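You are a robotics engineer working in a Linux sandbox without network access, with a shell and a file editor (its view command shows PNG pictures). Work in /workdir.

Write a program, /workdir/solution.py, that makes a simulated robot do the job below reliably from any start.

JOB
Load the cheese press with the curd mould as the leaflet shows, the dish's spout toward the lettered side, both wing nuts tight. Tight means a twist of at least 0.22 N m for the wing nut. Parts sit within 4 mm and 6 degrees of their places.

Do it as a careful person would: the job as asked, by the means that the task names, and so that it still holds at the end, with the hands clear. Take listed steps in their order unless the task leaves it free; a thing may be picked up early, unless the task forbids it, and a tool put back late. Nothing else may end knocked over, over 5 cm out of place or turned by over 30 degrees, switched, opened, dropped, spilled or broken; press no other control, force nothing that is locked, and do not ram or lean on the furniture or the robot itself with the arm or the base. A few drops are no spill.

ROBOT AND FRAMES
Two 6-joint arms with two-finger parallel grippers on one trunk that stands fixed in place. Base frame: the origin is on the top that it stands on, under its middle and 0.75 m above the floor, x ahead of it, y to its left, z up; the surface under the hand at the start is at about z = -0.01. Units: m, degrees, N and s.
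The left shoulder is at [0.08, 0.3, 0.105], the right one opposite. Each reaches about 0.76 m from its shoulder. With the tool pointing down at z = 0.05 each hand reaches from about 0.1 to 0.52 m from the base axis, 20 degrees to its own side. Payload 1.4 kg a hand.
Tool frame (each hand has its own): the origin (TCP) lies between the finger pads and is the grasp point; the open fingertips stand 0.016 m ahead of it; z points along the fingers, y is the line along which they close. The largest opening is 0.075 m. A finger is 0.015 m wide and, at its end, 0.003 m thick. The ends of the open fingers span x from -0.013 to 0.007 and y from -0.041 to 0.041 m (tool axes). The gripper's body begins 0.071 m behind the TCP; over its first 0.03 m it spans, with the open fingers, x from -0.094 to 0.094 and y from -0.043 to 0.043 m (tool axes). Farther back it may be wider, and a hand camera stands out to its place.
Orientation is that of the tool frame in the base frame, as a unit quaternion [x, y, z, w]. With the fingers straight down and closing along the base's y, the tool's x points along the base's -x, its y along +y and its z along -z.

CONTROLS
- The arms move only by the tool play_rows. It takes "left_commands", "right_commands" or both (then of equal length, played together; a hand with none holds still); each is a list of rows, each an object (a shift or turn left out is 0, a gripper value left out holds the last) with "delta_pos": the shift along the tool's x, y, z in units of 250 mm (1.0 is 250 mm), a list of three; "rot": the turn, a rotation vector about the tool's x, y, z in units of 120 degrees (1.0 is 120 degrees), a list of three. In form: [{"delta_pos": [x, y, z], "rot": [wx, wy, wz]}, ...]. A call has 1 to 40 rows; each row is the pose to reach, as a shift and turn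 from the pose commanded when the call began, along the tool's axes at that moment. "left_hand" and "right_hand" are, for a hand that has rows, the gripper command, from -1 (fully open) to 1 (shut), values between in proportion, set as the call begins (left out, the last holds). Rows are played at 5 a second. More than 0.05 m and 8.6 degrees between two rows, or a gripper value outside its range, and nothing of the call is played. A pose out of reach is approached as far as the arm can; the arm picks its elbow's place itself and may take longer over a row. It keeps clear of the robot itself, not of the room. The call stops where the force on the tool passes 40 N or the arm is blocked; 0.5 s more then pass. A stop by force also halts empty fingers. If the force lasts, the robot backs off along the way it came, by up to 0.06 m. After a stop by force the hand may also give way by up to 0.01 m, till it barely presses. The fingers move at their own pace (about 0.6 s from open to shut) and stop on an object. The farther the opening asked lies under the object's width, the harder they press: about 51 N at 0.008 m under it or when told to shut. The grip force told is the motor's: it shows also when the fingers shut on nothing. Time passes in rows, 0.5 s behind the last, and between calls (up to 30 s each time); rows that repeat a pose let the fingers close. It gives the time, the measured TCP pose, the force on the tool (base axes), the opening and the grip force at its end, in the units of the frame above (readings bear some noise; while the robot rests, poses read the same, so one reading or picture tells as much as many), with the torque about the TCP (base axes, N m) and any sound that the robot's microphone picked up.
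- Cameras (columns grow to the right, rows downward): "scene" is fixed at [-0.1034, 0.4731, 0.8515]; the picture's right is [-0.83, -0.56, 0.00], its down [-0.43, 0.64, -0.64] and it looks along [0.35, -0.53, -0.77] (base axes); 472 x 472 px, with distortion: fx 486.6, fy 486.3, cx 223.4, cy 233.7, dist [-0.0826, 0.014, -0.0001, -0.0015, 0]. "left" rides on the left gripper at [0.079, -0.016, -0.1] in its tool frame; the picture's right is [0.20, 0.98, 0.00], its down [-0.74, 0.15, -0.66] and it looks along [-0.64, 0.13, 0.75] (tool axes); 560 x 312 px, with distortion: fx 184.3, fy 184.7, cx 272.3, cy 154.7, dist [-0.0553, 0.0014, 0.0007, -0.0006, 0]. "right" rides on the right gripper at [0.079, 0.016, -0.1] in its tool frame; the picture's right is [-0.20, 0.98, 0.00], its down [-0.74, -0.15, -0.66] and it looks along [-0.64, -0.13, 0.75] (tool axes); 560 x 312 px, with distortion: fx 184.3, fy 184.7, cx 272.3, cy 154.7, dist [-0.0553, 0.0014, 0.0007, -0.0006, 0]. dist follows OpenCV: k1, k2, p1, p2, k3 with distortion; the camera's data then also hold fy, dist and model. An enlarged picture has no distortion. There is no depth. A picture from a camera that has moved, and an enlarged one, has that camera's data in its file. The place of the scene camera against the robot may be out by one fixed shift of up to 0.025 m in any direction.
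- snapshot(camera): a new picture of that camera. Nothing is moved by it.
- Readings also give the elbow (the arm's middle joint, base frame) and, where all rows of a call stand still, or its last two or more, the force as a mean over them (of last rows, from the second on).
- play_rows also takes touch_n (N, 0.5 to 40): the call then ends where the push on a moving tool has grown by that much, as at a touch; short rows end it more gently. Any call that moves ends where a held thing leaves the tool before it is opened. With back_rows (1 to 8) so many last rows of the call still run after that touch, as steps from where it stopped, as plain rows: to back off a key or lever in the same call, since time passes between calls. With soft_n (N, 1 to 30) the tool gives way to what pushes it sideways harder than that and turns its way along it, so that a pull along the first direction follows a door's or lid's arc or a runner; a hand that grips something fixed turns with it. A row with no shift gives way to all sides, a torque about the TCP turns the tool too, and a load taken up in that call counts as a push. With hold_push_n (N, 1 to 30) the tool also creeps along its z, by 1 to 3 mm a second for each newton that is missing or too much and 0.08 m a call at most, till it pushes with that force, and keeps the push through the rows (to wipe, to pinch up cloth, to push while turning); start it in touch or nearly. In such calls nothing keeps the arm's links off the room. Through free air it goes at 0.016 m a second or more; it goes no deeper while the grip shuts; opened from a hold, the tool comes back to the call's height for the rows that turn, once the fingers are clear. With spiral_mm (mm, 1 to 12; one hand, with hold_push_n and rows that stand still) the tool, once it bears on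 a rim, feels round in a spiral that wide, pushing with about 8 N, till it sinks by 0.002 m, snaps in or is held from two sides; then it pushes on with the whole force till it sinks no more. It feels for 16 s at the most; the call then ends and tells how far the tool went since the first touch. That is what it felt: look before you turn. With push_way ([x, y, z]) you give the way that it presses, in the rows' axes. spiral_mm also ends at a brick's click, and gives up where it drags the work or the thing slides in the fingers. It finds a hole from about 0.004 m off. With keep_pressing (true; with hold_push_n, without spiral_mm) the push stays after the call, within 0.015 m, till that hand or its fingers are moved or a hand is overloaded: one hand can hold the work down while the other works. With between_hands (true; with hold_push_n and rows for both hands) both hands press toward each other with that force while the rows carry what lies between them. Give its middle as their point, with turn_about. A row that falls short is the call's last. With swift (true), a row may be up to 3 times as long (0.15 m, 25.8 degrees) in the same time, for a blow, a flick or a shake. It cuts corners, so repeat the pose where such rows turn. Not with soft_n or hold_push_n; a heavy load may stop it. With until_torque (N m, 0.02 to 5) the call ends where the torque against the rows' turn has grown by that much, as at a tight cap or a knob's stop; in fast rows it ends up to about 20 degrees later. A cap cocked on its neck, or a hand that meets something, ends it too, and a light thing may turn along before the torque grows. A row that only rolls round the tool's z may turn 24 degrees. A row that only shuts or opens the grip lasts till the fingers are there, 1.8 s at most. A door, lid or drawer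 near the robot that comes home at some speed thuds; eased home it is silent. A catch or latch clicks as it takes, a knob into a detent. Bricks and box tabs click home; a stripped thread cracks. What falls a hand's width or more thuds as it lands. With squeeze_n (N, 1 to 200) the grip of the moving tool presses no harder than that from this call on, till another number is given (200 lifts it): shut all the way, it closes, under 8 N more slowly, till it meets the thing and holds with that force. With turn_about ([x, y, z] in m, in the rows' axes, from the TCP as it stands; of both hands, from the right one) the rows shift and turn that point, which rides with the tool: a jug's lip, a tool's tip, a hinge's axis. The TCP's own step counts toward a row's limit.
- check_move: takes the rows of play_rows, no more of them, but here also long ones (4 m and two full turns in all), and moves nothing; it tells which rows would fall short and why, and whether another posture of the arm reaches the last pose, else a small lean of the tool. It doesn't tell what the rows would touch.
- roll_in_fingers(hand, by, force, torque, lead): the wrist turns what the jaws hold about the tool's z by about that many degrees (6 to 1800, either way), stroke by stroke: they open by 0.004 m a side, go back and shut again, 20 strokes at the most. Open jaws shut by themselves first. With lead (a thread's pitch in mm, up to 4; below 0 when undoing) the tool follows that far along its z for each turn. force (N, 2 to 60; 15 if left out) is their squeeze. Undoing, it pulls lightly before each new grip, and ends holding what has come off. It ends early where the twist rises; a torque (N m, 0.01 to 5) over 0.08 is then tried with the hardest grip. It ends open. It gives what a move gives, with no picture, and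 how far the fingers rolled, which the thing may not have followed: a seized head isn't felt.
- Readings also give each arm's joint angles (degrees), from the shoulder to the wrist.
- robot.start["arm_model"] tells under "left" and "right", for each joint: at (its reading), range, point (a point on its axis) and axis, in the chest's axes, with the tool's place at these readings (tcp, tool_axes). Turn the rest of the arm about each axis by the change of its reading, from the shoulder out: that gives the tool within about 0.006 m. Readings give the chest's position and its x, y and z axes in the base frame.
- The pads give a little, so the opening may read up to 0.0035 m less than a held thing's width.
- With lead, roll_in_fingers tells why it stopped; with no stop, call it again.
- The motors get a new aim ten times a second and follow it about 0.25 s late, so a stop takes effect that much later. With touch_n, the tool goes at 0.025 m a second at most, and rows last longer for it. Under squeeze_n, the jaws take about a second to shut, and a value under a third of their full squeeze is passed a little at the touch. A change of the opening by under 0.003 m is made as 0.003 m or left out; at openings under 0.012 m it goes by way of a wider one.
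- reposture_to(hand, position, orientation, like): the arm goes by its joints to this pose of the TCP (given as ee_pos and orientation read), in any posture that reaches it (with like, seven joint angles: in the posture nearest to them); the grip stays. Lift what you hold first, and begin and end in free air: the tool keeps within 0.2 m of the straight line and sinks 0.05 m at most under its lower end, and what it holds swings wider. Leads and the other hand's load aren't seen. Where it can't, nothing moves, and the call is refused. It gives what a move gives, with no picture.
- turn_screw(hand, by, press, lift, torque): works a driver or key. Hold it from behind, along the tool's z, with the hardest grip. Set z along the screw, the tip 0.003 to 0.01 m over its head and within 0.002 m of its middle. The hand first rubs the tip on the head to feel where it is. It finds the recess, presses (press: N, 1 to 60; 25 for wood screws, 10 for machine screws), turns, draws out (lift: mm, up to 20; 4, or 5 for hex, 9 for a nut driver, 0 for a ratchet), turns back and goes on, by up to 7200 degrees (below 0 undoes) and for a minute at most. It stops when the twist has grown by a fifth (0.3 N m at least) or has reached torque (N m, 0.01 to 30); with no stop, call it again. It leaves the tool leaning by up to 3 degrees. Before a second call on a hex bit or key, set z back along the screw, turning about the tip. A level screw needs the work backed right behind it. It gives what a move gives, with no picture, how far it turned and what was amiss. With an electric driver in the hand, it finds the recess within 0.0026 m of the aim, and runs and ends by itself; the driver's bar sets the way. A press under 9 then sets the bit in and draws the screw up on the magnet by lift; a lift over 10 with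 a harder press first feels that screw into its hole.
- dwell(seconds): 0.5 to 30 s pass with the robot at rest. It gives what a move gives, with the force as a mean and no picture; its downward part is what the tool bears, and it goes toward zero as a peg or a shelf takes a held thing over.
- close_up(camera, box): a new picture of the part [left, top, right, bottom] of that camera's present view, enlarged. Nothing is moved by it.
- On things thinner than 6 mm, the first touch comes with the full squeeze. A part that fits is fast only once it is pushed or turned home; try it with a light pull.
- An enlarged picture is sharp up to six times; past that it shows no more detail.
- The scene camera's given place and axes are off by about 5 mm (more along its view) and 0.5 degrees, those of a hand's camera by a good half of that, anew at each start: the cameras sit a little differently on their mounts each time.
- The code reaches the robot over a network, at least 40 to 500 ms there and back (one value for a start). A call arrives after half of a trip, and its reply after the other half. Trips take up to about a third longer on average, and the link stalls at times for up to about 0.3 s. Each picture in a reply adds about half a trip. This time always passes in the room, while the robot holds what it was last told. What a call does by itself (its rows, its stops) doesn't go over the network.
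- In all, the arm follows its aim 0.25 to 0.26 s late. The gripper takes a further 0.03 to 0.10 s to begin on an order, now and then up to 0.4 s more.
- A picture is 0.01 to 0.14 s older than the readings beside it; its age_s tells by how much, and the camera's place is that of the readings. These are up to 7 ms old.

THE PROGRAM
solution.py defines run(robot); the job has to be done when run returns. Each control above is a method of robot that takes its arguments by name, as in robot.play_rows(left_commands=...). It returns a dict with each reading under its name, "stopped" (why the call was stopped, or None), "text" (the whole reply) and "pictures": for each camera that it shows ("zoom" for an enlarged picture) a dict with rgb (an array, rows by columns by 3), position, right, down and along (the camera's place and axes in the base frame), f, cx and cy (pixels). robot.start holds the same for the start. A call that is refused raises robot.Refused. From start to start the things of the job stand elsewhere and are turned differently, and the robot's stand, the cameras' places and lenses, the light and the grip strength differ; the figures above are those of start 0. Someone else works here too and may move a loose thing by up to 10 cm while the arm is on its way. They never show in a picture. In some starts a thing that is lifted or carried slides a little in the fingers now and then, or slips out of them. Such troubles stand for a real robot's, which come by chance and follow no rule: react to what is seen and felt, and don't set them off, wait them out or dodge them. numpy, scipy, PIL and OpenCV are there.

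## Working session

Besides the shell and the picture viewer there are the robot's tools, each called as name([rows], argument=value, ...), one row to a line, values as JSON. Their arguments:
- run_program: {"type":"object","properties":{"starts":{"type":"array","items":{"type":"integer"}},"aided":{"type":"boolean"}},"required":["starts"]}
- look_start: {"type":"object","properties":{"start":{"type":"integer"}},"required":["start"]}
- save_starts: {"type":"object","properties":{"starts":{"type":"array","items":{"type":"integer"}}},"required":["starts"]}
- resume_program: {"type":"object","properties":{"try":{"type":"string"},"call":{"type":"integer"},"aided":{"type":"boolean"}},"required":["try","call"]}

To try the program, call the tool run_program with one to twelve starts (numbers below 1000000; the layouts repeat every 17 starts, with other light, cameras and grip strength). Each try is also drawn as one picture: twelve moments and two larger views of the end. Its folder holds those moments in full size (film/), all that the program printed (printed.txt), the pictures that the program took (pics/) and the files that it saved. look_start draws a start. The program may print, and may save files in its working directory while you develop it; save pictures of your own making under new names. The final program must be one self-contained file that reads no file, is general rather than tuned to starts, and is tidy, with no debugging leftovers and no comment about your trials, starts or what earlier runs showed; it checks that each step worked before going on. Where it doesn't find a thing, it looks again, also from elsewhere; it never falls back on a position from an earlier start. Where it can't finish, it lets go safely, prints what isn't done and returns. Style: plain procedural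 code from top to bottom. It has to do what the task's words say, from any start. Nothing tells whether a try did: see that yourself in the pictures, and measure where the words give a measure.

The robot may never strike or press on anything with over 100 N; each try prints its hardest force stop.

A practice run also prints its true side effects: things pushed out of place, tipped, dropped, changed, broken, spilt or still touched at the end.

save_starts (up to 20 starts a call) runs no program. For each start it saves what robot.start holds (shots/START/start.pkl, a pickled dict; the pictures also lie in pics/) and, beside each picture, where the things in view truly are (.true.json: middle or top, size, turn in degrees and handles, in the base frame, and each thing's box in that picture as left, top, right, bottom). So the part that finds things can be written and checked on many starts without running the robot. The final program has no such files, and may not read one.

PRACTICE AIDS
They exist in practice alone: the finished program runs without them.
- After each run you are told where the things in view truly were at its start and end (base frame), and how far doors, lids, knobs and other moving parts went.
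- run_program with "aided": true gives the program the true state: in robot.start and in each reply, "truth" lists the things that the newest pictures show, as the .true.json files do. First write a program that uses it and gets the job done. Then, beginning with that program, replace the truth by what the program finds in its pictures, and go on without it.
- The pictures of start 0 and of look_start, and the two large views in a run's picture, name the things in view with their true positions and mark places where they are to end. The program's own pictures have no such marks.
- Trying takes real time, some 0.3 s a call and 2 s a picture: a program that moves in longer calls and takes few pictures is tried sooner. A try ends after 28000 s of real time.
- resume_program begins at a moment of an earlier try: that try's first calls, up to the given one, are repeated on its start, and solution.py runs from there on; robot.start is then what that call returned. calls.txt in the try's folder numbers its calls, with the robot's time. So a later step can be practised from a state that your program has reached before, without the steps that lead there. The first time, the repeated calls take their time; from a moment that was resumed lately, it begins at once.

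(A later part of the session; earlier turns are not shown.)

```bash
cd /workdir && cat src/g_looking.py src/h_finding.py
```

```text
# ---------------------------------------------------------------- looking

CAMERAS = {}


def fingers(opening):
    """The two fingers' edges and bodies in the tool's frame."""
    edges, lumps = [], []
    for s in (1, -1):
        outer = [(0.007, s * (opening / 2 + y), z) for y, z in
                 ((0.0015, 0.014), (0.0042, -0.003), (0.0087, -0.02), (0.0165, -0.038), (0.0229, -0.054))]
        inner = [(x, s * (opening / 2 + y), z) for x, y, z in
                 ((-0.0035, -0.0006, 0.014), (-0.0202, -0.0004, -0.005), (-0.0379, 0.0008, -0.025))]
        for chain, out in ((outer, (0, s, 0)), (inner, (0, -s, 0))):
            edges += [line(p, q, out, light=1, pitch=0.002) for p, q in zip(chain, chain[1:])]
        edges.append(line((0.0045, s * opening / 2, 0.016), (0.0045, s * (opening / 2 + 0.0015), 0.016), (0, 0, 1), light=1))
        lumps.append(np.array([(x, s * (opening / 2 + y), z) for x, y, z in (
            (0.0075, -0.001, 0.0168), (0.0075, 0.003, 0.0168), (-0.0045, -0.001, 0.0168), (-0.0045, 0.003, 0.0168),
            (-0.07, -0.001, -0.058), (0.0075, 0.001, -0.06), (0.0075, 0.024, -0.06), (-0.07, 0.01, -0.058))]))
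    return shape(edges), shape([], lumps=lumps + [corners((-0.1, 0.007), (-0.065, 0.065), (-0.09, -0.058))])


def learn_cameras(start):
    """Keeps the lenses, and finds from the fingers in its picture how each hand camera sits on its mount."""
    for camera, picture in start['pictures'].items():
        CAMERAS[camera] = make_view(picture)
    for hand, arm in ARMS.items():
        view = dict(CAMERAS[hand], T=inv(links(hand, arm['q'])[1]) @ CAMERAS[hand]['T'])
        seen = refine([view], fingers(arm['opening'])[0], np.eye(4), spread_of(0.003, 0.003, 0.3, 0.3), 0.008)[0]
        arm['mount'] = inv(seen) @ view['T']


def screens(beams):
    """Round solids as things that hide what lies behind them."""
    return [(shape([], [(0, 0, radius, 0, height)]), T) for T, a, _, radius, height in beams if a == 0]


def posed(camera, view=None):
    """The view (the camera's whole one if left out) with its place in the world and what covers it."""
    view = dict(view or CAMERAS[camera], camera=camera)
    if camera == 'scene':
        return dict(view, T=CAMERAS['scene']['T'], cover=screens(fixtures() + arm_beams('left') + arm_beams('right')))
    T = tool(camera)
    return dict(view, T=T @ ARMS[camera]['mount'], cover=[(fingers(ARMS[camera]['opening'])[1], T)])


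def snapshot(robot, camera):
    return posed(camera, make_view(note(robot.snapshot(camera=camera))['pictures'][camera]))


def close_up(robot, camera, points, pad=0.0):
    """An enlarged picture of the points and of what lies within pad of them."""
    view = posed(camera)
    size = np.array(view['lab'].shape[1::-1])
    uv = pixel(view, np.vstack([points + pad * k for k in np.vstack([np.eye(3), -np.eye(3)])]))
    low, high = np.clip(uv.min(0) - 3, 0, size), np.clip(uv.max(0) + 3, 0, size)
    half = size / 2 * np.clip(np.max((high - low) / size), 1 / 6, 1)
    middle = np.clip((low + high) / 2, half, size - half)
    box = [int(round(v)) for v in np.r_[middle - half, middle + half]]
    return posed(camera, make_view(note(robot.close_up(camera=camera, box=box))['pictures']['zoom']))


def hiders(name):
    """The other things, as they may stand in front of this one."""
    return [(SHAPES[kind_of(other)], pose_of(other)) for other in THINGS if other != name]


def sway(hand, T):
    """How each of the robot's errors would displace a thing at T in the hand's pictures."""
    here = tool(hand)
    return np.stack([gap(T, here @ inv(tool(hand, errors=ERRORS['mean'] + step)) @ T) / 1e-3
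                     for step in 1e-3 * np.eye(21)], 1)


def fullest(views, body, T, others=()):
    return max(views, key=lambda view: len(traced(view, body, T, others)[0]))


def best_fit(views, body, T, cov, others=(), turned=(0,), guesses=()):
    """The best fit of the body around T; it is searched for first if it may be far off."""
    span, seeds = 2.5 * np.sqrt(max(cov[0, 0], cov[1, 1])), [T, *guesses]
    if span > 0.005 or len(turned) > 1:
        seeds += slide(fullest(views, body, T, others), body, T, span, turned, others, 2 + len(turned) // 10)
    fits = [refine(views, body, seed, cov, np.clip(span, 0.003, 0.008), others, T) for seed in seeds]
    return max(fits, key=lambda fit: fit[1])


def adopt(hand, T, fit, info, slack):
    """Shares the step from T to its fit between the robot's errors and the thing; gives the thing's pose."""
    H, P = sway(hand, T), ERRORS['cov']
    seen = inv(tool(hand)) @ fit
    weight = np.linalg.inv(H @ P @ H.T + slack)
    ERRORS['mean'] = ERRORS['mean'] + P @ H.T @ weight @ gap(T, fit)
    ERRORS['cov'] = P - P @ H.T @ (weight - weight @ np.linalg.solve(weight + info, weight)) @ H @ P
    return tool(hand) @ seen


def seeming(hand, T, slack):
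    """How far from T a thing may seem to be, if it may truly be off by slack."""
    H = sway(hand, T)
    return H @ ERRORS['cov'] @ H.T + slack


def look_at(robot, camera, name, pad=0.008):
    return close_up(robot, camera, skin(kind_of(name), pose_of(name))[:, :3], pad)


def sight_press(robot, hand, views=()):
    """Corrects the arm's errors by a look at the press, and gives its pose as seen; None if it doesn't show."""
    T, slack = THINGS['press'], spread_of(0.0002, 0.0002, 0.1, 0.05)
    cov = seeming(hand, T, slack)
    views = [look_at(robot, hand, 'press', 2 * np.sqrt(cov[0, 0] + cov[1, 1])), *views]
    for _ in range(3):
        cov = seeming(hand, T, slack)
        doubt = np.sqrt(cov[0, 0] + cov[1, 1])
        views = [posed(hand, view) for view in views]
        fit, share, info = best_fit(views, SHAPES['press'], T, cov, hiders('press'), (-4, 0, 4) if doubt > 0.01 else (0,))
        if share < 0.3:
            return None
        seen = adopt(hand, T, fit, info, slack)
        if doubt < 0.008:
            break
        loosen(hand, 0.5)
    return seen


def vantage(hand, points, distances, avoid):
    """Joint readings, near the present ones but not near those in avoid, from which the hand's camera sees the points."""
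    arm, middle = ARMS[hand], points.mean(0)
    aims = [shift(*(-arm['mount'][:3, 3] - d * unit(np.array([-0.42, 0, 1])))) for d in distances]
    T = shift(*middle) @ turns(2, np.arange(0, 360, 15.0))[:, None, None] @ DOWN \
        @ turns(1, np.arange(-10, 46, 10.0))[:, None] @ np.array(aims)
    q = angles(hand, T.reshape(-1, 4, 4))
    q = q[spare(hand, q) > 4]
    if not len(q):
        return None
    T, obstacles = tool(hand, q), solids(hand)
    room = np.minimum(arm_room(hand, q, obstacles), ball_room(T, finger_balls(WIDEST), obstacles))
    eyes = T @ arm['mount']
    slope = unit(eyes[:, :3, 3] - middle)[:, 2]
    cost = np.abs(q - arm['q']).max(1) / 150 + 3 * np.linalg.norm(eyes[:, :3, 3] - middle, axis=1) + 2 * (1 - slope)
    cost += 40 * np.maximum(0.045 - room, 0) + sum(2 * np.exp(-(np.abs(q - a).max(1) / 35) ** 2) for a in avoid)
    for k in np.argsort(cost)[:12]:
        if room[k] > 0.025 and route(hand, q[k]) is not None:
            return q[k]
    return None


def go_look(robot, hand, points, distances=(0.2, 0.26, 0.32), avoid=()):
    """Takes the hand to where it sees the points; False if there is no such place."""
    park(robot, other_than(hand))
    q = vantage(hand, points, distances, avoid)
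    if q is not None:
        travel(robot, hand, q)
    return q is not None


def covered(cover, eye, points):
    return np.any([hidden(body, carry(inv(T), eye), carry(inv(T), points)) for body, T in cover], 0)


def resting_place(hand):
    """Joint readings with the arm swung aside, where it hides least of the table from the scene camera."""
    arm = ARMS[hand]
    table = corners(np.arange(0.05, 0.55, 0.025), np.arange(-0.65, 0.66, 0.025), [0.02])
    worth = np.exp(-((table[:, 0] - 0.3) / 0.25) ** 2 - (table[:, 1] / 0.6) ** 2)
    options = [leaned(hand, stand() @ shift(*arm['foot']) @ turn(z=swing * arm['side']) @ shift(reach, 0, 0.23) @ DOWN, room=6)
               for swing in (85, 100, 115, 130) for reach in (0.26, 0.3, 0.34)]
    return min(options, key=lambda q: worth @ covered(screens(arm_beams(hand, q)), CAMERAS['scene']['T'][:3, 3], table)
               + 0.01 * abs(q[0]))


# ---------------------------------------------------------------- finding things

ROUND = ('mould', 'follower', 'block')
SURE = dict(dish=0.4, mould=0.5, follower=0.5, block=0.45, bar=0.68, nut=0.36)  # least share of edges found


def fit_part(views, name, T, cov, anew=False, guesses=()):
    """Fits a part near T. With anew, its turn is searched for too, and a bar's place along its length."""
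    kind, others = kind_of(name), hiders(name)
    body = SHAPES[kind]
    if not anew or kind in ROUND:
        return best_fit(views, body, T, cov, others, guesses=guesses)
    if kind == 'nut':
        return best_fit(views, body, T, cov, others, range(0, 180, 15))
    fit = best_fit(views, body, T, cov, others, (-3, 0, 3) if kind == 'bar' else (0,))[0]
    if kind == 'dish':
        body, steps = dict(body, edges=np.vstack(SPOUT)), turns(2, np.arange(0, 360, 1.5))
    else:
        body = dict(body, edges=body['edges'][np.abs(body['edges'][:, 3]) > 0.5])
        steps = [shift(y=y) for y in np.arange(-0.1, 0.1, 0.0015)]
    step = max(steps, key=lambda step: agreement(views[0], body, fit @ step, others))
    return refine(views, SHAPES[kind], fit @ step, cov, 0.003, others, T @ step)


def convincing(views, name, T, share, ease_by=0.0):
    """Whether enough of the part's edges show, were found and have its colour."""
    kind = kind_of(name)
    view = fullest(views, SHAPES[kind], T, hiders(name))
    _, uv, normal, _ = traced(view, SHAPES[kind], T, hiders(name))
    if len(uv) < 0.15 * len(SHAPES[kind]['edges']) or share < SURE[kind] - ease_by:
        return False
    return likeness(kind, sample(view['lab'], (uv - 2 * normal)[None])).mean() > 0.35


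def identify(robot, camera, name, T):
    """Looks closely at a place where the part seems to be; keeps its pose if it is there."""
    kind = kind_of(name)
    cov = spread_of(0.005, 0.003, 0.3, 0 if kind in ROUND else 90)
    if camera != 'scene':
        cov = seeming(camera, T, cov)
    view = close_up(robot, camera, skin(kind, T)[:, :3], 0.05 if kind == 'bar' else 0.03 if kind == 'dish' else 0.02)
    fit, share, _ = fit_part([view], name, T, cov, anew=True)
    if convincing([view], name, fit, share):
        THINGS[name] = upright(fit, 0)


def seek(robot, camera, names):
    """Searches the camera's whole picture for those of the parts that aren't known."""
    view = snapshot(robot, camera)
    for name in names:
        if name in THINGS:
            continue
        kind, tried = kind_of(name), 0
        for _, T in sightings(view, kind, 0, 14):
            middle = carry(T, [(0, 0, OUTLINES[kind][0])])
            if name in THINGS or tried == 3:
                break
            if distance(middle, solids(skip=['table']))[0] > 0.005 and not covered(hiders(name), view['T'][:3, 3], middle)[0]:
                identify(robot, camera, name, T)
                tried += 1


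def find_press(robot):
    """Finds the press, which sets the table's height in the scene camera's frame, and the leaflet behind it."""
    view = snapshot(robot, 'scene')
    for _, T in sightings(view, 'press', 0, 4):
        close = close_up(robot, 'scene', skin('press', T)[:, :3], 0.02)
        fit, share, _ = best_fit([close], SHAPES['press'], T, spread_of(0.008, 0.014, 0.3, 3), turned=(-2, 0, 2))
        if share > 0.45:
            CAMERAS['scene']['T'] = shift(z=-fit[2, 3]) @ CAMERAS['scene']['T']
            THINGS['press'] = upright(fit, 0)
            find_leaflet(posed('scene', view))
            return True
    return False


def find_leaflet(view):
    body, behind = SHAPES['leaflet'], shift(0.24) @ THINGS['press']
    fits = [refine([view], body, seed, spread_of(0.02, 0.004, 1, 4), 0.02)
            for seed in slide(view, body, behind, 0.2, range(-20, 21, 4), keep=6)]
    fit, share, _ = max(fits, key=lambda fit: fit[1], default=(None, 0, None))
    if share > 0.5:
        THINGS['leaflet'] = upright(fit, 0)


def bearings_taken(robot, hand):
    """Has the hand look at the press once from above, so that it knows its own errors roughly."""
    tried = []
    while not ARMS[hand]['sighted'] and len(tried) < 3:
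        if not go_look(robot, hand, skin('press', THINGS['press'])[:, :3], (0.26, 0.32, 0.4, 0.5), tried):
            return
        tried.append(ARMS[hand]['q'])
        ARMS[hand]['sighted'] = sight_press(robot, hand) is not None


def find(robot, names, near=None):
    """Finds the parts that aren't known: by the scene camera, then by the hands' cameras from place after place."""
    def missing():
        return [name for name in names if name not in THINGS]

    if missing():
        seek(robot, 'scene', names)
    close = HANDS[int(CAMERAS['scene']['T'][1, 3] < 0)]
    stops = [(hand, np.array([x, y * ARMS[hand]['side'], 0]))
             for x, y in ((0.2, 0.12), (0.3, 0.4), (0.45, 0.12), (0.1, 0.55), (0.06, 0.12), (0.4, 0.62))
             for hand in sorted(HANDS, key=lambda hand: hand != close)]
    if near is not None:
        stops.insert(0, (HANDS[int(near[1] < 0)], np.r_[near[:2], 0]))
    for hand, spot in stops:
        if not missing():
            return
        bearings_taken(robot, hand)
        there = go_look(robot, hand, spot[None], (0.27, 0.32))
        for camera in ('scene', hand):
            if there and missing():
                seek(robot, camera, names)
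    if missing():
        raise Trouble(f'the {missing()[0]} is nowhere to be seen')


def survey(robot):
    """Lifts the arms out of the way and finds the press and all parts."""
    for hand, arm in ARMS.items():
        drive(robot, hand, [leaned(hand, shift(z=z) @ tool(hand)) for z in (0.03, 0.06, 0.09, 0.12)], 1.3)
    for hand, arm in ARMS.items():
        arm['rest'] = resting_place(hand)
        park(robot, hand)
    for hand in HANDS + (None,):
        if find_press(robot):
            return find(robot, PARTS)
        if hand:
            travel(robot, hand, ARMS[hand]['rest'] * (0.2, 1, 1, 1, 1, 1))
    raise Trouble('the press is nowhere to be seen')
```

```bash
cd /workdir && cat src/i_choosing.py src/j_handling.py
```

```text
# ---------------------------------------------------------------- choosing a grip

TIP = 0.016
# What a part goes on, how high above that one's foot, and how far it slides down into or over it.
SEAT = dict(dish=('press', 0.0285, 0.0055), mould=('dish', 0.0025, 0.005), follower=('mould', 0.054, 0.026),
            block=('follower', 0.008, 0.020), bar=('press', 0.143, 0.027), nut=('press', ROD_TOP, 0.0))
ANY_TURN = np.arange(0, 360, 10.0)
ALIKE = dict(dish=[0.0], mould=ANY_TURN, follower=ANY_TURN, block=ANY_TURN, bar=[0.0, 180.0], nut=[0.0, 180.0])
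# Where the fingertips take a part (they close along y), how far open they come, and how poor a choice that is.
TAKEN = dict(
    dish=[(turn(z=a) @ shift(0.0571, 0, 0.009) @ turn(z=flip) @ shift(-0.005), 0.016, 0)
          for a in range(35, 330, 10) for flip in (90, -90)],
    mould=[(shift(0.0412, 0, 0.062) @ turn(z=flip) @ shift(-0.005), 0.02, 0) for flip in (90, -90)],
    follower=[(shift(z=0.0115), 0.038, 0)],
    block=[(shift(z=0.028), 0.07, 0)],
    bar=[(shift(0, y, 0.004) @ turn(z=90), 0.06, (y / 0.04) ** 2) for y in (-0.03, -0.015, 0, 0.015, 0.03)],
    nut=[(shift(z=0.003), 0.034, 0), (shift(z=0.008) @ turn(z=90), 0.06, 1.0)])


def grips(kind):
    """The tool's poses in the part's frame, leaning about the closing line; their openings; their poorness."""
    found = [(place @ DOWN @ turn(y=lean) @ shift(z=-TIP), opening, poor + (lean / 25) ** 2)
             for place, opening, poor in TAKEN[kind] for lean in range(-15, 36, 5)]
    return [np.array(column) for column in zip(*found)]


def seat_of(name):
    """Where the part is to end. The lettered side of the press is its -x side."""
    kind = kind_of(name)
    support, height, _ = SEAT[kind]
    T = (upright(THINGS[support]) if support in PLACED + ['press'] else seat_of(support)) @ shift(z=height)
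    if kind == 'nut':
        return T @ shift(y=RODS[PARTS.index(name) - 5])
    return T @ turn(z=180) if kind == 'dish' else T


def strain(hand, name, tools, opening, rise, skip=()):
    """How awkward each of the tool poses is for holding the part, there and up to rise above."""
    arm = ARMS[hand]
    q = angles(hand, np.array([shift(z=z) @ tools for z in (0, rise / 2, rise)]))
    over = np.maximum(q[..., 3] - arm['range'][1, 3] + 3, 0)
    loose = spare(hand, q - over[..., None] * np.eye(6)[3]).min(0)
    tipped = over.max(0) / (6 if name == 'bar' and skip else 1.5)
    able = (loose > 1.5) & (tipped < 3)
    q = q[:, able]
    room = np.minimum(arm_room(hand, q, solids(skip=[name])),
                      ball_room(tool(hand, q), finger_balls(opening), solids(skip=[name, 'table', *skip])) + 0.006)
    result = np.full(loose.shape, np.inf)
    result[able] = 4 * np.exp(-loose[able] / 4) + tipped[able] ** 2 + 12 * np.exp(-room.min(0, initial=1) / 0.007) \
        + (np.linalg.norm(tools[able][:, :2, 3] - arm['foot'], axis=1) / 0.55) ** 4
    return result


def strains(hand, name, T, turned, seated=False):
    """The strain for each of the part's turns at T (rows) and each grip (columns)."""
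    kind = kind_of(name)
    G, openings, _ = grips(kind)
    rise, skip = (SEAT[kind][2] + 0.006, ['mould']) if seated else (0.03, [])
    return strain(hand, name, T @ turns(2, turned)[:, None] @ G, openings.max(), rise, skip)


def best_grip(name, goal, turned, seated, hands=HANDS):
    """The least strain to take the part and set it at goal, and the hand, its tool's pose in the part and its opening."""
    kind, found = kind_of(name), []
    G, openings, poor = grips(kind)
    for hand in hands:
        taking = strains(hand, name, THINGS[name], ALIKE[kind])
        total = taking + strains(hand, name, goal, turned, seated).min(0) + poor
        m, n = np.unravel_index(np.argmin(total), total.shape)
        found.append((total[m, n], hand, turn(z=ALIKE[kind][m]) @ G[n], openings[n]))
    return min(found, key=lambda choice: choice[0])


def end_turns(name):
    return ANY_TURN if kind_of(name) == 'nut' else ALIKE[kind_of(name)]


def stopover(name):
    """A free place on the table where the part can be set down and taken anew for its seat, and the strain of that."""
    kind, best = kind_of(name), (np.inf, None)
    poor, turned = grips(kind)[2], np.arange(0, 360, 15.0) if kind not in ROUND else ANY_TURN
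    first = [strains(hand, name, THINGS[name], ALIKE[kind]).min(0) + poor for hand in HANDS]
    last = [strains(hand, name, seat_of(name), end_turns(name), True).min(0) + poor for hand in HANDS]
    spots = corners(np.arange(0.15, 0.46, 0.06), np.arange(-0.54, 0.55, 0.06), [0])
    obstacles = solids(skip=[name, 'table'])
    spots = spots[distance(spots + 0.01 * UP, obstacles + [(THINGS['press'], 0.11, 0.03, 0, 0.03)]) > 0.05]
    way = np.linalg.norm(spots - THINGS[name][:3, 3], axis=1) + np.linalg.norm(spots - THINGS['press'][:3, 3], axis=1)
    for spot in spots[np.argsort(way)[:30]]:
        poses = shift(*spot) @ turns(2, turned)
        there = [strains(hand, name, shift(*spot), turned) for hand in HANDS]
        legs = [np.min([(strained + end).min(1) for strained, end in zip(there, ends)], 0) for ends in (first, last)]
        if kind != 'dish':
            legs = [np.minimum(leg, np.roll(leg, len(turned) // 2)) if kind not in ROUND else np.full_like(leg, leg.min()) for leg in legs]
        total = legs[0] + legs[1] + 12 * np.exp(-ball_room(poses, skin(kind, np.eye(4)), obstacles) / 0.01)
        if total.min() < best[0]:
            best = total.min(), poses[np.argmin(total)]
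    return best
# ---------------------------------------------------------------- taking

def observe(hand, name, slack, views, anew=False):
    """Fits a resting thing in the hand's pictures, which corrects its pose and the arm's errors; False if it doesn't show."""
    T, views = THINGS[name], [posed(hand, view) for view in views]
    fit, share, info = fit_part(views, name, T, seeming(hand, T, slack), anew)
    if not convincing(views, name, fit, share, 0.1):
        return False
    THINGS[name] = adopt(hand, T, fit, info, slack)
    return True


def spot(robot, hand, name):
    """Looks at a loose part where it was last seen and around there; False if it isn't there."""
    T, on_table = THINGS[name], THINGS[name][2, 3] < 0.01
    THINGS[name] = upright(T, 0) if on_table else T
    for across, yaw in ((0.002, 4), (0.012, 90)):
        slack = spread_of(across, *((0.0004, 0.2) if on_table else (0.001, 1)), 0 if kind_of(name) in ROUND else yaw)
        view = look_at(robot, hand, name, 0.004 + 2 * np.sqrt(np.trace(seeming(hand, T, slack)[:2, :2])))
        if observe(hand, name, slack, [view], anew=yaw > 10):
            return True
    return False


def gripping(hand):
    return ARMS[hand]['opening'] > 0.002


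def check_hold(robot, hand, views=()):
    """Fits the held part in the hand's pictures, as it may have shifted between the pads; False if that fails."""
    arm, here = ARMS[hand], tool(hand)
    name, T = arm['load'], here @ arm['hold']
    pads = here @ shift(z=0.008)
    J = np.kron(np.eye(2), here[:3, :3])
    J[:3, 3:] = np.radians(np.cross(here[:3, :3].T, T[:3, 3] - pads[:3, 3]).T)
    for doubt in (1, 2.5, 5) if gripping(hand) else ():
        cov = J @ np.diag((doubt * np.array([0.002, 0.0005, 0.002, 1.5, 3, 1.5])) ** 2) @ J.T
        guesses = [pads @ shift(z=0.002 * doubt * out) @ turn(y=2.5 * doubt * tip) @ inv(pads) @ T
                   for out, tip in ((0, 1), (0, -1), (1, 0), (1, 1), (1, -1))]
        seen = [posed(hand, view) for view in views] if views and doubt == 1 else [look_at(robot, hand, name, 0.006 * doubt)]
        fit, share, _ = fit_part(seen, name, T, cov, guesses=guesses)
        if convincing(seen, name, fit, share, 0.1):
            arm['hold'] = inv(here) @ fit
            return True
    return False


def take(robot, name, hand, G, opening):
    """Takes the part with the tool at G in its frame and lifts it; False if it has moved or didn't come along."""
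    arm, was, top = ARMS[hand], THINGS[name], height_of(name)

    def above(tips):
        return shift(z=tips - carry(G, (0, 0, TIP))[2]) @ upright(THINGS[name]) @ G

    jaws(robot, hand, opening)
    travel(robot, hand, leaned(hand, above(max(0.11 - was[2, 3], top + 0.03)), room=4))
    arm['halt'] = None
    for tips in (top + 0.016, top + 0.006):
        if not spot(robot, hand, name):
            del THINGS[name]
            return False
        moved = gap(was, THINGS[name])
        if np.linalg.norm(moved[:2]) > 0.015 or abs(moved[5]) > 10:
            return False
        settle(robot, hand, above(tips), 0.003, tries=2)
    glide(robot, hand, upright(THINGS[name]) @ G, 0.25, free=False)
    if arm['halt'] or settle(robot, hand, upright(THINGS[name]) @ G, 0.0012, tries=3) > 0.004:
        arm['shunned'].append(arm['q'])
        glide(robot, hand, above(top + 0.02))
        return False
    jaws(robot, hand, 0)
    offset = inv(tool(hand)) @ THINGS[name]
    arm.update(load=name, hold=shift(y=inv(G)[1, 3] - offset[1, 3]) @ offset, release=opening, light=arm['sag'].copy())
    loosen(hand, 0.3)
    glide(robot, hand, shift(z=0.04) @ tool(hand), 0.3)
    if not check_hold(robot, hand):
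        glide(robot, hand, was @ inv(offset), 0.3, free=False)
        let_go(robot, hand)
    return arm['load'] is not None


def let_go(robot, hand):
    """Opens the jaws and draws them up out of the part."""
    arm = ARMS[hand]
    name = arm['load']
    THINGS[name] = pose_of(name)
    jaws(robot, hand, arm['release'])
    arm.update(load=None, sag=arm['light'])
    loosen(hand, 0.3)
    rise = THINGS[name][2, 3] + height_of(name) + 0.018 - carry(tool(hand), (0, 0, TIP))[2]
    glide(robot, hand, shift(z=rise) @ tool(hand), 0.3)


def fetch(robot, name, goal, turned, seated):
    """Takes the part with the hand and grip that suit the goal best; False if that failed."""
    for _ in HANDS:
        bearings_taken(robot, best_grip(name, goal, turned, seated)[1])
    strained, hand, G, opening = best_grip(name, goal, turned, seated)
    if strained > 40:
        raise Trouble(f'the {name} is out of reach')
    return take(robot, name, hand, G, opening)


def holder(name):
    return next(hand for hand, arm in ARMS.items() if arm['load'] == name)


# ---------------------------------------------------------------- placing

def best_turn(hand, goal, turned, rise, skip=()):
    """The goal, turned in the way that suits the present hold best."""
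    arm, goals = ARMS[hand], goal @ turns(2, turned)
    return turned[np.argmin(strain(hand, arm['load'], goals @ inv(arm['hold']), arm['release'], rise, skip))]


def marks_of(hand):
    """The points of the held part's foot that have to meet their places, in the tool's frame."""
    arm = ARMS[hand]
    return carry(arm['hold'], [(0, y, 0) for y in (RODS if arm['load'] == 'bar' else [0])])


def holding_at(hand, T):
    """The tool's pose that has the held part at T, tipped as far as the wrist needs."""
    return tool(hand, leaned(hand, T @ inv(ARMS[hand]['hold']), T[:3, 3]))


def set_aside(robot, name, goal):
    """Moves a part to a free place on the table."""
    turned = ALIKE[kind_of(name)]
    if fetch(robot, name, goal, turned, False):
        hand = holder(name)
        set_down(robot, hand, goal @ turn(z=best_turn(hand, goal, turned, 0.03)))


def set_down(robot, hand, goal):
    """Lowers the held part to the table at goal."""
    arm = ARMS[hand]
    name = arm['load']
    travel(robot, hand, angles(hand, holding_at(hand, shift(z=0.07) @ goal)))
    if not check_hold(robot, hand) and not gripping(hand):
        return lost(robot, hand)
    settle(robot, hand, holding_at(hand, shift(z=0.012) @ goal), 0.004, marks_of(hand), 1)
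    glide(robot, hand, holding_at(hand, shift(z=-0.004) @ goal), 0.1, free=False)
    let_go(robot, hand)
    THINGS[name] = upright(THINGS[name], 0)


def lost(robot, hand):
    """The held part doesn't show: if the jaws still hold it, it goes back where it was, else it is searched for."""
    arm = ARMS[hand]
    name, near = arm['load'], tool(hand)[:3, 3]
    if gripping(hand):
        goal = THINGS[name] if THINGS[name][2, 3] < 0.01 else stopover(name)[1]
        return set_down(robot, hand, goal @ turn(z=best_turn(hand, goal, ALIKE[kind_of(name)], 0.03)))
    arm.update(load=None, sag=arm['light'])
    del THINGS[name]
    park(robot, hand)
    find(robot, [name], near)


def sight_seat(robot, hand, rods=False):
    """Looks at the held part, the press and what the part goes on; False if the part is gone."""
    name = ARMS[hand]['load']
    support = SEAT[kind_of(name)][0]
    views = [look_at(robot, hand, thing, 0.006) for thing in (name, support) if thing != 'press']
    for y in RODS if rods else ():
        rod = carry(THINGS['press'], [(0, y, ROD_TOP), (0, y, ROD_TOP - 0.02)])
        hole = carry(pose_of(name), (0, y * np.sign(pose_of(name)[1, 1]), 0.018))
        views.append(close_up(robot, hand, np.vstack([rod, hole]), 0.01))
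    if not check_hold(robot, hand, views):
        return False
    sight_press(robot, hand, views)
    if support != 'press':
        observe(hand, support, spread_of(0.0007, 0.0004, 0.3, 0), views)
    return True


def lifted(hand, seat):
    """How high the held part's foot still is above its seat."""
    return carry(tool(hand), marks_of(hand))[:, 2].max() - seat[2, 3]


def stir(robot, hand, T, radius):
    """Rubs the held part round its pose T in a spiral, out and in again, so that it drops into its seat."""
    k = np.linspace(0, 1, 32)
    size, a = radius * np.sin(np.pi * k) ** 0.7, 8 * np.pi * k
    swing = np.degrees(size / ROD_Y) * 0.7 * np.sin(5 * np.pi * k) * (ARMS[hand]['load'] == 'bar')
    path = [angles(hand, holding_at(hand, nudged(T, np.r_[r * np.cos(b), r * np.sin(b), 0, 0, 0, w])))
            for r, b, w in zip(size, a, swing)]
    drive(robot, hand, path, free=False)


def line_up(robot, hand, goal, within):
    """Brings the held part to just over its seat's mouth; goal() is the seat as last seen. False if the part is gone."""
    depth = SEAT[kind_of(ARMS[hand]['load'])][2]
    settle(robot, hand, holding_at(hand, shift(z=depth + 0.012) @ goal()), 0.002, marks_of(hand), 2)
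    for look in range(5):
        if not sight_seat(robot, hand):
            return False
        T = holding_at(hand, shift(z=depth + 0.003) @ goal())
        miss = carry(tool(hand), marks_of(hand)) - carry(T, marks_of(hand))
        if np.linalg.norm(miss * (1, 1, 0.4), axis=1).max() < within * (1 + 0.2 * look):
            break
        settle(robot, hand, T, 0.8 * within, marks_of(hand))
    return True


def sink(robot, hand, seat, depth):
    """Lowers the held part into its seat's mouth, rubbing it about if it catches; False if it stays out."""
    ease(robot, hand, angles(hand, holding_at(hand, shift(z=depth - 0.007) @ seat)), free=False)
    for radius in (0.0015, 0.003, None):
        if lifted(hand, seat) < depth - 0.003:
            return True
        if radius:
            stir(robot, hand, shift(z=depth - 0.009) @ seat, radius)
    return False


def place(robot, name):
    """Sets the held part on its seat."""
    hand, depth = holder(name), SEAT[name][2]
    turned = turn(z=best_turn(hand, seat_of(name), end_turns(name), depth + 0.006, ['mould']))

    def goal():
        return seat_of(name) @ turned

    # Block and bar hide what they go over, so they are first held beside it.
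    eye = inv(ARMS[hand]['hold'])[:3, :3] @ ARMS[hand]['mount'][:3, 3]
    beside = shift(*-0.032 * unit(eye * dict(block=(1, 1, 0), bar=(1, 0, 0)).get(name, 0)))
    travel(robot, hand, angles(hand, holding_at(hand, shift(z=depth + 0.03) @ goal() @ beside)))
    for _ in range(4):
        for rise in (0.025, 0.008) if name == 'bar' else (0.025,):
            glide(robot, hand, holding_at(hand, shift(z=depth + rise) @ goal() @ beside))
            if not sight_seat(robot, hand, rods=rise < 0.01):
                return lost(robot, hand)
        if not line_up(robot, hand, goal, 0.001):
            return lost(robot, hand)
        if sink(robot, hand, goal(), depth):
            home = shift(*np.clip(THINGS['press'][:2, 3] - goal()[:2, 3], -0.0008, 0.0008)) @ goal()
            if depth > 0.01:
                glide(robot, hand, holding_at(hand, shift(z=0.004) @ home), 0.15, free=False)
                ease(robot, hand, angles(hand, holding_at(hand, shift(z=-0.002) @ home)), free=False)
            if lifted(hand, home) < 0.012:
                return let_go(robot, hand)
        glide(robot, hand, holding_at(hand, shift(z=depth + 0.02) @ goal()), 0.2)
    raise Trouble(f'the {name} does not go into its place')


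def seated(robot, hand, name):
    """Whether the hand's camera shows the part in its place."""
    seat = seat_of(name)
    seat = seat @ turn(z=min(ALIKE[name], key=lambda a: abs(wrap(yaw_of(inv(seat) @ THINGS[name]) - a))))
    views = [look_at(robot, hand, name)]
    sight_press(robot, hand, views)
    for guess in (upright(THINGS[name], seat[2, 3]), seat, THINGS[name]):
        THINGS[name] = guess
        if observe(hand, name, spread_of(0.002, 0.001, 0.8, 0 if name in ROUND else 2), views):
            off = gap(seat, THINGS[name])
            return (np.linalg.norm(THINGS[name][:2, 3] - THINGS['press'][:2, 3]) < 0.003 and off[2] < 0.0025
                    and np.linalg.norm(off[3:5]) < (1.5 if name == 'dish' else 2.5) and (name in ROUND or abs(off[5]) < 3))
    return False


def in_the_way(name):
    """A loose part that stands where this one has to go, or None."""
    body = skin(kind_of(name), seat_of(name))[:, :3]
    for other in PARTS:
        if other in THINGS and other not in PLACED + [name]:
            if distance(body, [(THINGS[other] @ frame, *sizes) for frame, *sizes in BULK[kind_of(other)]]).min() < 0.006:
                return other
    return None


def get(robot, name):
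    """Takes the part in a grip that suits its seat, after moving it or what is in its way if need be; False if not yet."""
    near = THINGS[name][:3, 3]
    moved = in_the_way(name) or name
    direct = best_grip(name, seat_of(name), end_turns(name), True)[0] if moved == name else np.inf
    strained, place_aside = stopover(moved) if direct > 5.5 else (np.inf, None)
    if strained + 2.5 < direct:
        set_aside(robot, moved, place_aside)
    elif fetch(robot, name, seat_of(name), end_turns(name), True):
        return True
    find(robot, [moved], near)
    return False


def stack(robot, name):
    """Puts one of the press's loose parts in its place, and does it again if it doesn't sit right."""
    for _ in range(8):
        if get(robot, name):
            hand = holder(name)
            place(robot, name)
            if THINGS[name][2, 3] > 0.01 and seated(robot, hand, name):
                return PLACED.append(name)
    raise Trouble(f'the {name} does not sit right')
```

```bash
cd /workdir && cat dev/log.py dev/trace.py dev/e8.py dev/e9.py tools/brief.sh tools/build.sh tools/show.py tools/dbg.py tools/ev_plan.py; ls runs | tail -20; df -h /workdir
```

```text
import pickle,time,traceback
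np.set_printoptions(precision=4,suppress=True,linewidth=200)
LOGF=open('log.txt','w')
def log(*a): print('[%6.1f]'%NOW.get('time',0),*a,file=LOGF,flush=True)
def mm(g): return (np.asarray(g)*[1e3,1e3,1e3,1,1,1][:len(g)]).round(1)
VIEWS=[]
def keep(tag,view,**more):
    VIEWS.append(dict(more,tag=tag,n=NPIC[0],view={k:v for k,v in view.items() if k not in('lab','rgb')},rgb=cv2.imencode('.jpg',(view['rgb']*255).round().astype(np.uint8),[cv2.IMWRITE_JPEG_QUALITY,94])[1],things=dict(THINGS),errors=dict(ERRORS),arms=pickle.loads(pickle.dumps(ARMS)),truth=NOW.get('truth')))
NPIC=[0]
def save(): pickle.dump(VIEWS,open('views.pkl','wb'))
import functools,copy
DEPTH=[0]
def tr(name,show):
    f=globals()[name]
    @functools.wraps(f)
    def w(*a,**k):
        DEPTH[0]+=1
        try: r=f(*a,**k)
        finally: DEPTH[0]-=1
        try:
            s=show(r,*a,**k)
            if s is not None: log(' '*DEPTH[0]+name,s)
        except Exception: log('trace',name,traceback.format_exc())
        return r
    globals()[name]=w
def pose(T): return '%s y%.1f t%.1f'%(mm(T[:3,3]),yaw_of(T),tilt_of(T))
def _pic(r,robot,camera,*a,**k):
    r['n']=len(VIEWS);keep(camera,r,fits=[]);return None
tr('close_up',_pic);tr('snapshot',_pic)
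def _fit(r,views,name,T,cov,*a,**k):
    for v in views: VIEWS[v['n']]['fits'].append((name,T,cov,r[0],r[1],v['T']))
    return '#%s %s share %.2f step %s'%(','.join(str(v['n']) for v in views),name,r[1],mm(gap(T,r[0])))
tr('fit_part',_fit)
def _best(r,view,body,T,cov,*a,**k):
    if body is SHAPES['press']: return _fit(r,view,'press',T,cov)
tr('best_fit',_best)
CALLS=[0]
def _note(r,reply):
    CALLS[0]+=1
    if reply.get('stopped'): return 'STOP %s | %s'%(reply['stopped'],reply['text'][:300].replace('\n',' '))
    for k in reply:
        if 'sound' in k and reply[k]: return 'SOUND %s'%reply[k]
tr('note',_note)
def F(h): return 'F%s'%np.round(NOW[h+'_contact_force'])
tr('settle',lambda r,robot,h,T,*a,**k:'%s off %.1f %s'%(h,r*1e3,mm(gap(T,tool(h)))))
tr('glide',lambda r,robot,h,T,*a,**k:'%s %s miss %s %s'%(h,r,mm(gap(T,tool(h))),F(h)))
tr('ease',lambda r,robot,h,q,free=True,**k:None if free else '%s miss %s %s'%(h,mm(gap(tool(h,q),tool(h))),F(h)))
tr('travel',lambda r,robot,h,q,*a,**k:'%s %s q%s miss %s'%(h,r,q.round(0),mm(gap(tool(h,q),tool(h)))))
tr('jaws',lambda r,robot,h,o,*a,**k:'%s %.3f -> %.4f %.0fN call %d'%(h,o,ARMS[h]['opening'],NOW[h+'_grip_force'],CALLS[0]))
tr('check_hold',lambda r,robot,h,*a,**k:'%s part %s'%(r,pose(inv(THINGS['press'])@tool(h)@ARMS[h]['hold'])))
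tr('observe',lambda r,h,n,*a,**k:'%s %s %s'%(n,r,pose(inv(THINGS['press'])@THINGS[n])))
tr('identify',lambda r,robot,c,n,T:'%s %s %s'%(c,n,pose(THINGS[n]) if n in THINGS else 'no'))
tr('sight_press',lambda r,robot,h,*a:'%s %s'%(r is not None,ERRORS['mean'][ARMS[h]['offsets']].round(1)))
tr('best_grip',lambda r,n,*a,**k:'%s %.1f %s b%.0f'%(n,r[0],r[1],tilt_of(r[2]@DOWN)))
tr('take',lambda r,robot,n,*a:'%s %s'%(n,r))
tr('sink',lambda r,robot,h,seat,d:'%s lifted %.1f of %.0f'%(r,1e3*lifted(h,seat),1e3*d))
tr('stir',lambda r,robot,h,T,rad:'%s %s'%(mm(gap(T,pose_of(ARMS[h]['load']))),F(h)))
tr('seated',lambda r,robot,h,n:'%s %s %s'%(n,r,[t for t in truths() if n in t[0]]))
tr('stopover',lambda r,n:'%s %.1f %s'%(n,r[0],r[1] is not None and pose(r[1])))
tr('lost',lambda *a:'')
tr('steady',lambda r,robot,h:ARMS[h]['halt'])
def checkpoint(tag):
    log('CHECKPOINT',tag,'call',CALLS[0]-1)
    pickle.dump(dict(ARMS=ARMS,ERRORS=ERRORS,THINGS=THINGS,CAMERAS=CAMERAS,PLACED=PLACED),open('state_%s.pkl'%tag.replace(' ','_'),'wb'))
def resume(robot,path):
    S=pickle.load(open(path,'rb'))
    for k,v in S.items(): globals()[k].extend(v) if k=='PLACED' else globals()[k].update(v)
    note(robot.start)
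def truths():
    return [(t['name'],t['centre'],t['yaw']) for t in NOW.get('truth') or []]
def run(robot):
    try:
        wake(robot);survey(robot)
        for name in PARTS[:5]:
            stack(robot,name)
            if name in('block','bar'): checkpoint(name)
    except Exception: log(traceback.format_exc())
    save()
def run(robot):
    try:
        resume(robot,'/workdir/runs/012_start10/state_block.pkl')
        for name in PARTS[4:5]:
            c,hand,G,o=best_grip(name,seat_of(name),end_turns(name),True)
            take(robot,name,hand,G,o)
            place(robot,hand,o)
            THINGS[name]=seat_of(name)
            observe(robot,hand,name,spread_of(.002,.002,2,2))
            log('TRUTH',truths());checkpoint(name)
    except Exception: log(traceback.format_exc())
    save()
#!/bin/sh
# brief.sh run-number [pattern]
for d in /workdir/runs/$1_*; do echo "== $(basename $d)"; grep -E "${2:-best_grip|take |sink|stir|seated|stopover|lost|STOP|SOUND|steady|CHECK|Error|Trouble}" $d/log.txt | uniq | cut -c1-${3:-130}; done
#!/bin/sh
# build.sh [dev files]: src without its run part, plus the dev files; without arguments the final program
cd /workdir
if [ $# -eq 0 ]; then cat src/*.py > solution.py; else cat src/[a-y]_*.py "$@" > solution.py; fi
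python3 -m pyflakes solution.py 2>/dev/null | head; python3 -c "import ast;ast.parse(open('solution.py').read())"
"""show.py run n n n ... [-c cols] [-s scale] [-raw]: the kept views with their fits (prior not drawn)"""
import sys;sys.path.insert(0,'/workdir/tools')
from dbg import *
import os
if os.path.exists("/tmp/a.png"): os.remove("/tmp/a.png")
a=sys.argv[1:];opt=lambda k,d:(float(a.pop(a.index(k)+1)),a.remove(k))[0] if k in a else d
cols=int(opt('-c',2));sc=opt('-s',1);raw=opt('-raw',0);gain=opt('-g',1)
g=load_src();V=views('/workdir/runs/'+a[0],set(map(int,a[1:])));ims=[];L=[]
for n in map(int,a[1:]):
    d=V[n];v=d['view'];fits=d.get('fits') or []
    im=draw(g,v,[] if raw else [(f[0] if isinstance(f[0],dict) else g['kind_of'](f[0]),v['T']@g['inv'](f[5])@f[3]) for f in fits[-3:]],gain=gain)
    ims.append(cv2.resize(im,None,fx=sc,fy=sc,interpolation=cv2.INTER_AREA if sc<1 else cv2.INTER_CUBIC));L.append('%d %s'%(n,' '.join('%s %.2f'%(f[0] if isinstance(f[0],str) else '',f[4]) for f in fits)))
sheet(ims,'/tmp/a.png',cols,L);print(ims[0].shape)
import json,pickle,glob,sys
def load_src(*names):
    g={}
    for p in sorted(glob.glob('/workdir/src/*.py')):
        if not names or p.split('/')[-1][0] in names: exec(compile(open(p).read(),p,'exec'),g)
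    return g
import numpy as np,cv2
np.set_printoptions(precision=4,suppress=True,linewidth=160)
def picture(p):
    c=json.load(open(p.replace('.png','.json')));c['rgb']=cv2.imread(p)[...,::-1].copy();return c
def draw(g,view,items,s=1,gain=1.0,others=()):
    im=np.clip(view['rgb'][...,::-1]*255*gain,0,255).astype(np.uint8)
    im=cv2.resize(im,None,fx=s,fy=s,interpolation=cv2.INTER_CUBIC)
    cols=[(0,0,255),(0,255,0),(255,255,0),(255,0,255),(0,255,255),(255,128,0),(0,128,255),(255,255,255)]
    for k,(b,T) in enumerate(items):
        b=g['SHAPES'][b] if isinstance(b,str) else b
        for p in (g['traced'](view,b,T,others)[1]+.5)*s-.5:
            x,y=int(round(p[0])),int(round(p[1]));im[y:y+(2 if s>1 else 1),x:x+2]=cols[k%8]
    return im
def sheet(ims,path,cols=3,labels=None):
    h=max(i.shape[0] for i in ims);w=max(i.shape[1] for i in ims);M=np.zeros((h*((len(ims)+cols-1)//cols),w*cols,3),np.uint8)
    for k,i in enumerate(ims):
        y,x=k//cols*h,k%cols*w;M[y:y+i.shape[0],x:x+i.shape[1]]=i
        if labels: cv2.putText(M,str(labels[k]),(x+3,y+14),0,.45,(0,255,255),1)
    cv2.imwrite(path,M)
def truth(s):
    T={}
    for c in('scene','left','right'):
        for t in json.load(open(f'/workdir/shots/{s%17}/pics/000_{c}.true.json'))['things']: T[(t['name'],tuple(t['centre']))]=t
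    return list(T.values())

def plot(series,title='',size=(320,260)):
    W,H=size;im=np.full((H,W,3),255,np.uint8)
    X=np.concatenate([s[0] for s in series]);Y=np.concatenate([s[1] for s in series])
    lo=np.array([X.min(),Y.min()]);hi=np.array([X.max(),Y.max()])+1e-9
    f=lambda x,y:(int(36+(x-lo[0])/(hi[0]-lo[0])*(W-44)),int(H-18-(y-lo[1])/(hi[1]-lo[1])*(H-34)))
    for a in(0,1):
        st=10**np.floor(np.log10((hi[a]-lo[a])/2));st*=2 if (hi[a]-lo[a])/st>10 else 1
        for v in np.arange(np.ceil(lo[a]/st),hi[a]/st)*st:
            p,q=(f(v,lo[1]),f(v,hi[1])) if a==0 else (f(lo[0],v),f(hi[0],v))
            cv2.line(im,p,q,(150,150,150) if abs(v)<1e-9 else (225,225,225));cv2.putText(im,'%g'%round(v,5),(p[0]-8,H-4) if a==0 else (1,p[1]+3),0,.32,(0,0,0))
    cols=[(0,0,220),(0,150,0),(220,0,0),(200,0,200),(0,150,200),(0,0,0)]
    for k,s in enumerate(series):
        P=[f(x,y) for x,y in zip(s[0],s[1])]
        for p in P: cv2.circle(im,p,2,cols[k%6],-1)
        if len(s)>2: cv2.polylines(im,[np.array(P)],False,cols[k%6])
    cv2.putText(im,title,(40,11),0,.4,(0,0,0));return im

def views(path,only=None):
    V=pickle.load(open(path if path.endswith('pkl') else path+'/views.pkl','rb'))
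    for k,d in enumerate(V):
        if only is not None and k not in only: continue
        v=d['view'];im=d.pop('rgb')
        if im.ndim<3: im=cv2.imdecode(im,1)
        v['rgb']=im.astype(np.float32)/255
        v['lab']=cv2.GaussianBlur(cv2.cvtColor(v['rgb'],cv2.COLOR_RGB2LAB),(0,0),0.9)
    return V
def restore(g,d):
    g['THINGS'].clear();g['THINGS'].update(d['things']);g['ERRORS'].update(d['errors']);g['ARMS'].update(d['arms'])
KIND={'whey dish':'dish','curd mould':'mould','follower plate':'follower','pressure block':'block','press bar':'bar','wing nut':'nut','cheese press leaflet':'leaflet'}
EXTRA={12:[dict(name='wing nut',centre=[.055,.079,.006],yaw=-120)],16:[dict(name='wing nut',centre=[.261,-.151,.009],yaw=7)]}
def true_poses(g,s):
    out=[]
    for t in truth(s)+EXTRA.get(s%17,[]):
        k=KIND[t['name']];T=g['shift'](*t['centre'][:2])@g['turn'](z=t['yaw']-(90 if k in('dish','bar') else 0))
        if k=='dish': T=T@g['shift'](-.015)
        out.append((k,T))
    return out
def mm(g): return (np.asarray(g)*[1e3,1e3,1e3,1,1,1][:len(g)]).round(1)
def survey_run(s): return '/workdir/runs/%s_start%d'%('010' if s<9 else '011',s)
import sys;sys.path.insert(0,'/workdir/tools')
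from dbg import *
import time
g=load_src();globals().update({k:v for k,v in g.items() if k not in('mm',)})
def setup(s):
    st=pickle.load(open(f'/workdir/shots/{s}/start.pkl','rb'))
    class R: start=st
    wake(R)
    V=pickle.load(open(survey_run(s)+'/views.pkl','rb'))
    THINGS['press']=[d for d in V if d['tag']=='letters'][0]['things']['press']
    n=0
    for k,T in true_poses(g,s):
        if k=='nut': k=PARTS[5+n];n+=1
        if k!='leaflet': THINGS[k]=T
    d=[d for d in views(survey_run(s)) if d['tag']=='parked'][0]
    L=[d for d in V if d['tag']=='letters'][0]['view']['T']
    find_leaflet(dict(d['view'],T=L))
if __name__=='__main__':
  for s in range(17):
    setup(s);P=THINGS['press'];out=[];t0=time.time()
    for name in PARTS:
        kind=kind_of(name)
        c,hand,G,o=best_grip(name,seat_of(name),end_turns(name),True)
        txt='%s %s %.1f b%d%s'%(name[:3],hand[0],c,round(tilt_of(G@DOWN)),'W' if kind=='nut' and o>.05 else '')
        if c>5:
            c2,T=stopover(name);txt+=' [%.1f %s]'%(c2,None if T is None else T[:2,3].round(2))
        out.append(txt)
        THINGS[name]=seat_of(name)
    print(s,P[:2,3].round(2),'%.0fs'%(time.time()-t0),' | '.join(out))
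010_start8
011_start10
011_start11
011_start12
011_start13
011_start14
011_start15
011_start16
011_start9
012_start0
012_start10
013_start10
014_start5
014_start6
015_start3
015_start4
016_start0
016_start1
016_start10
016_start3
Filesystem      Size  Used Avail Use% Mounted on
/dev/vda        252G  2.4G   79G   3% /
```

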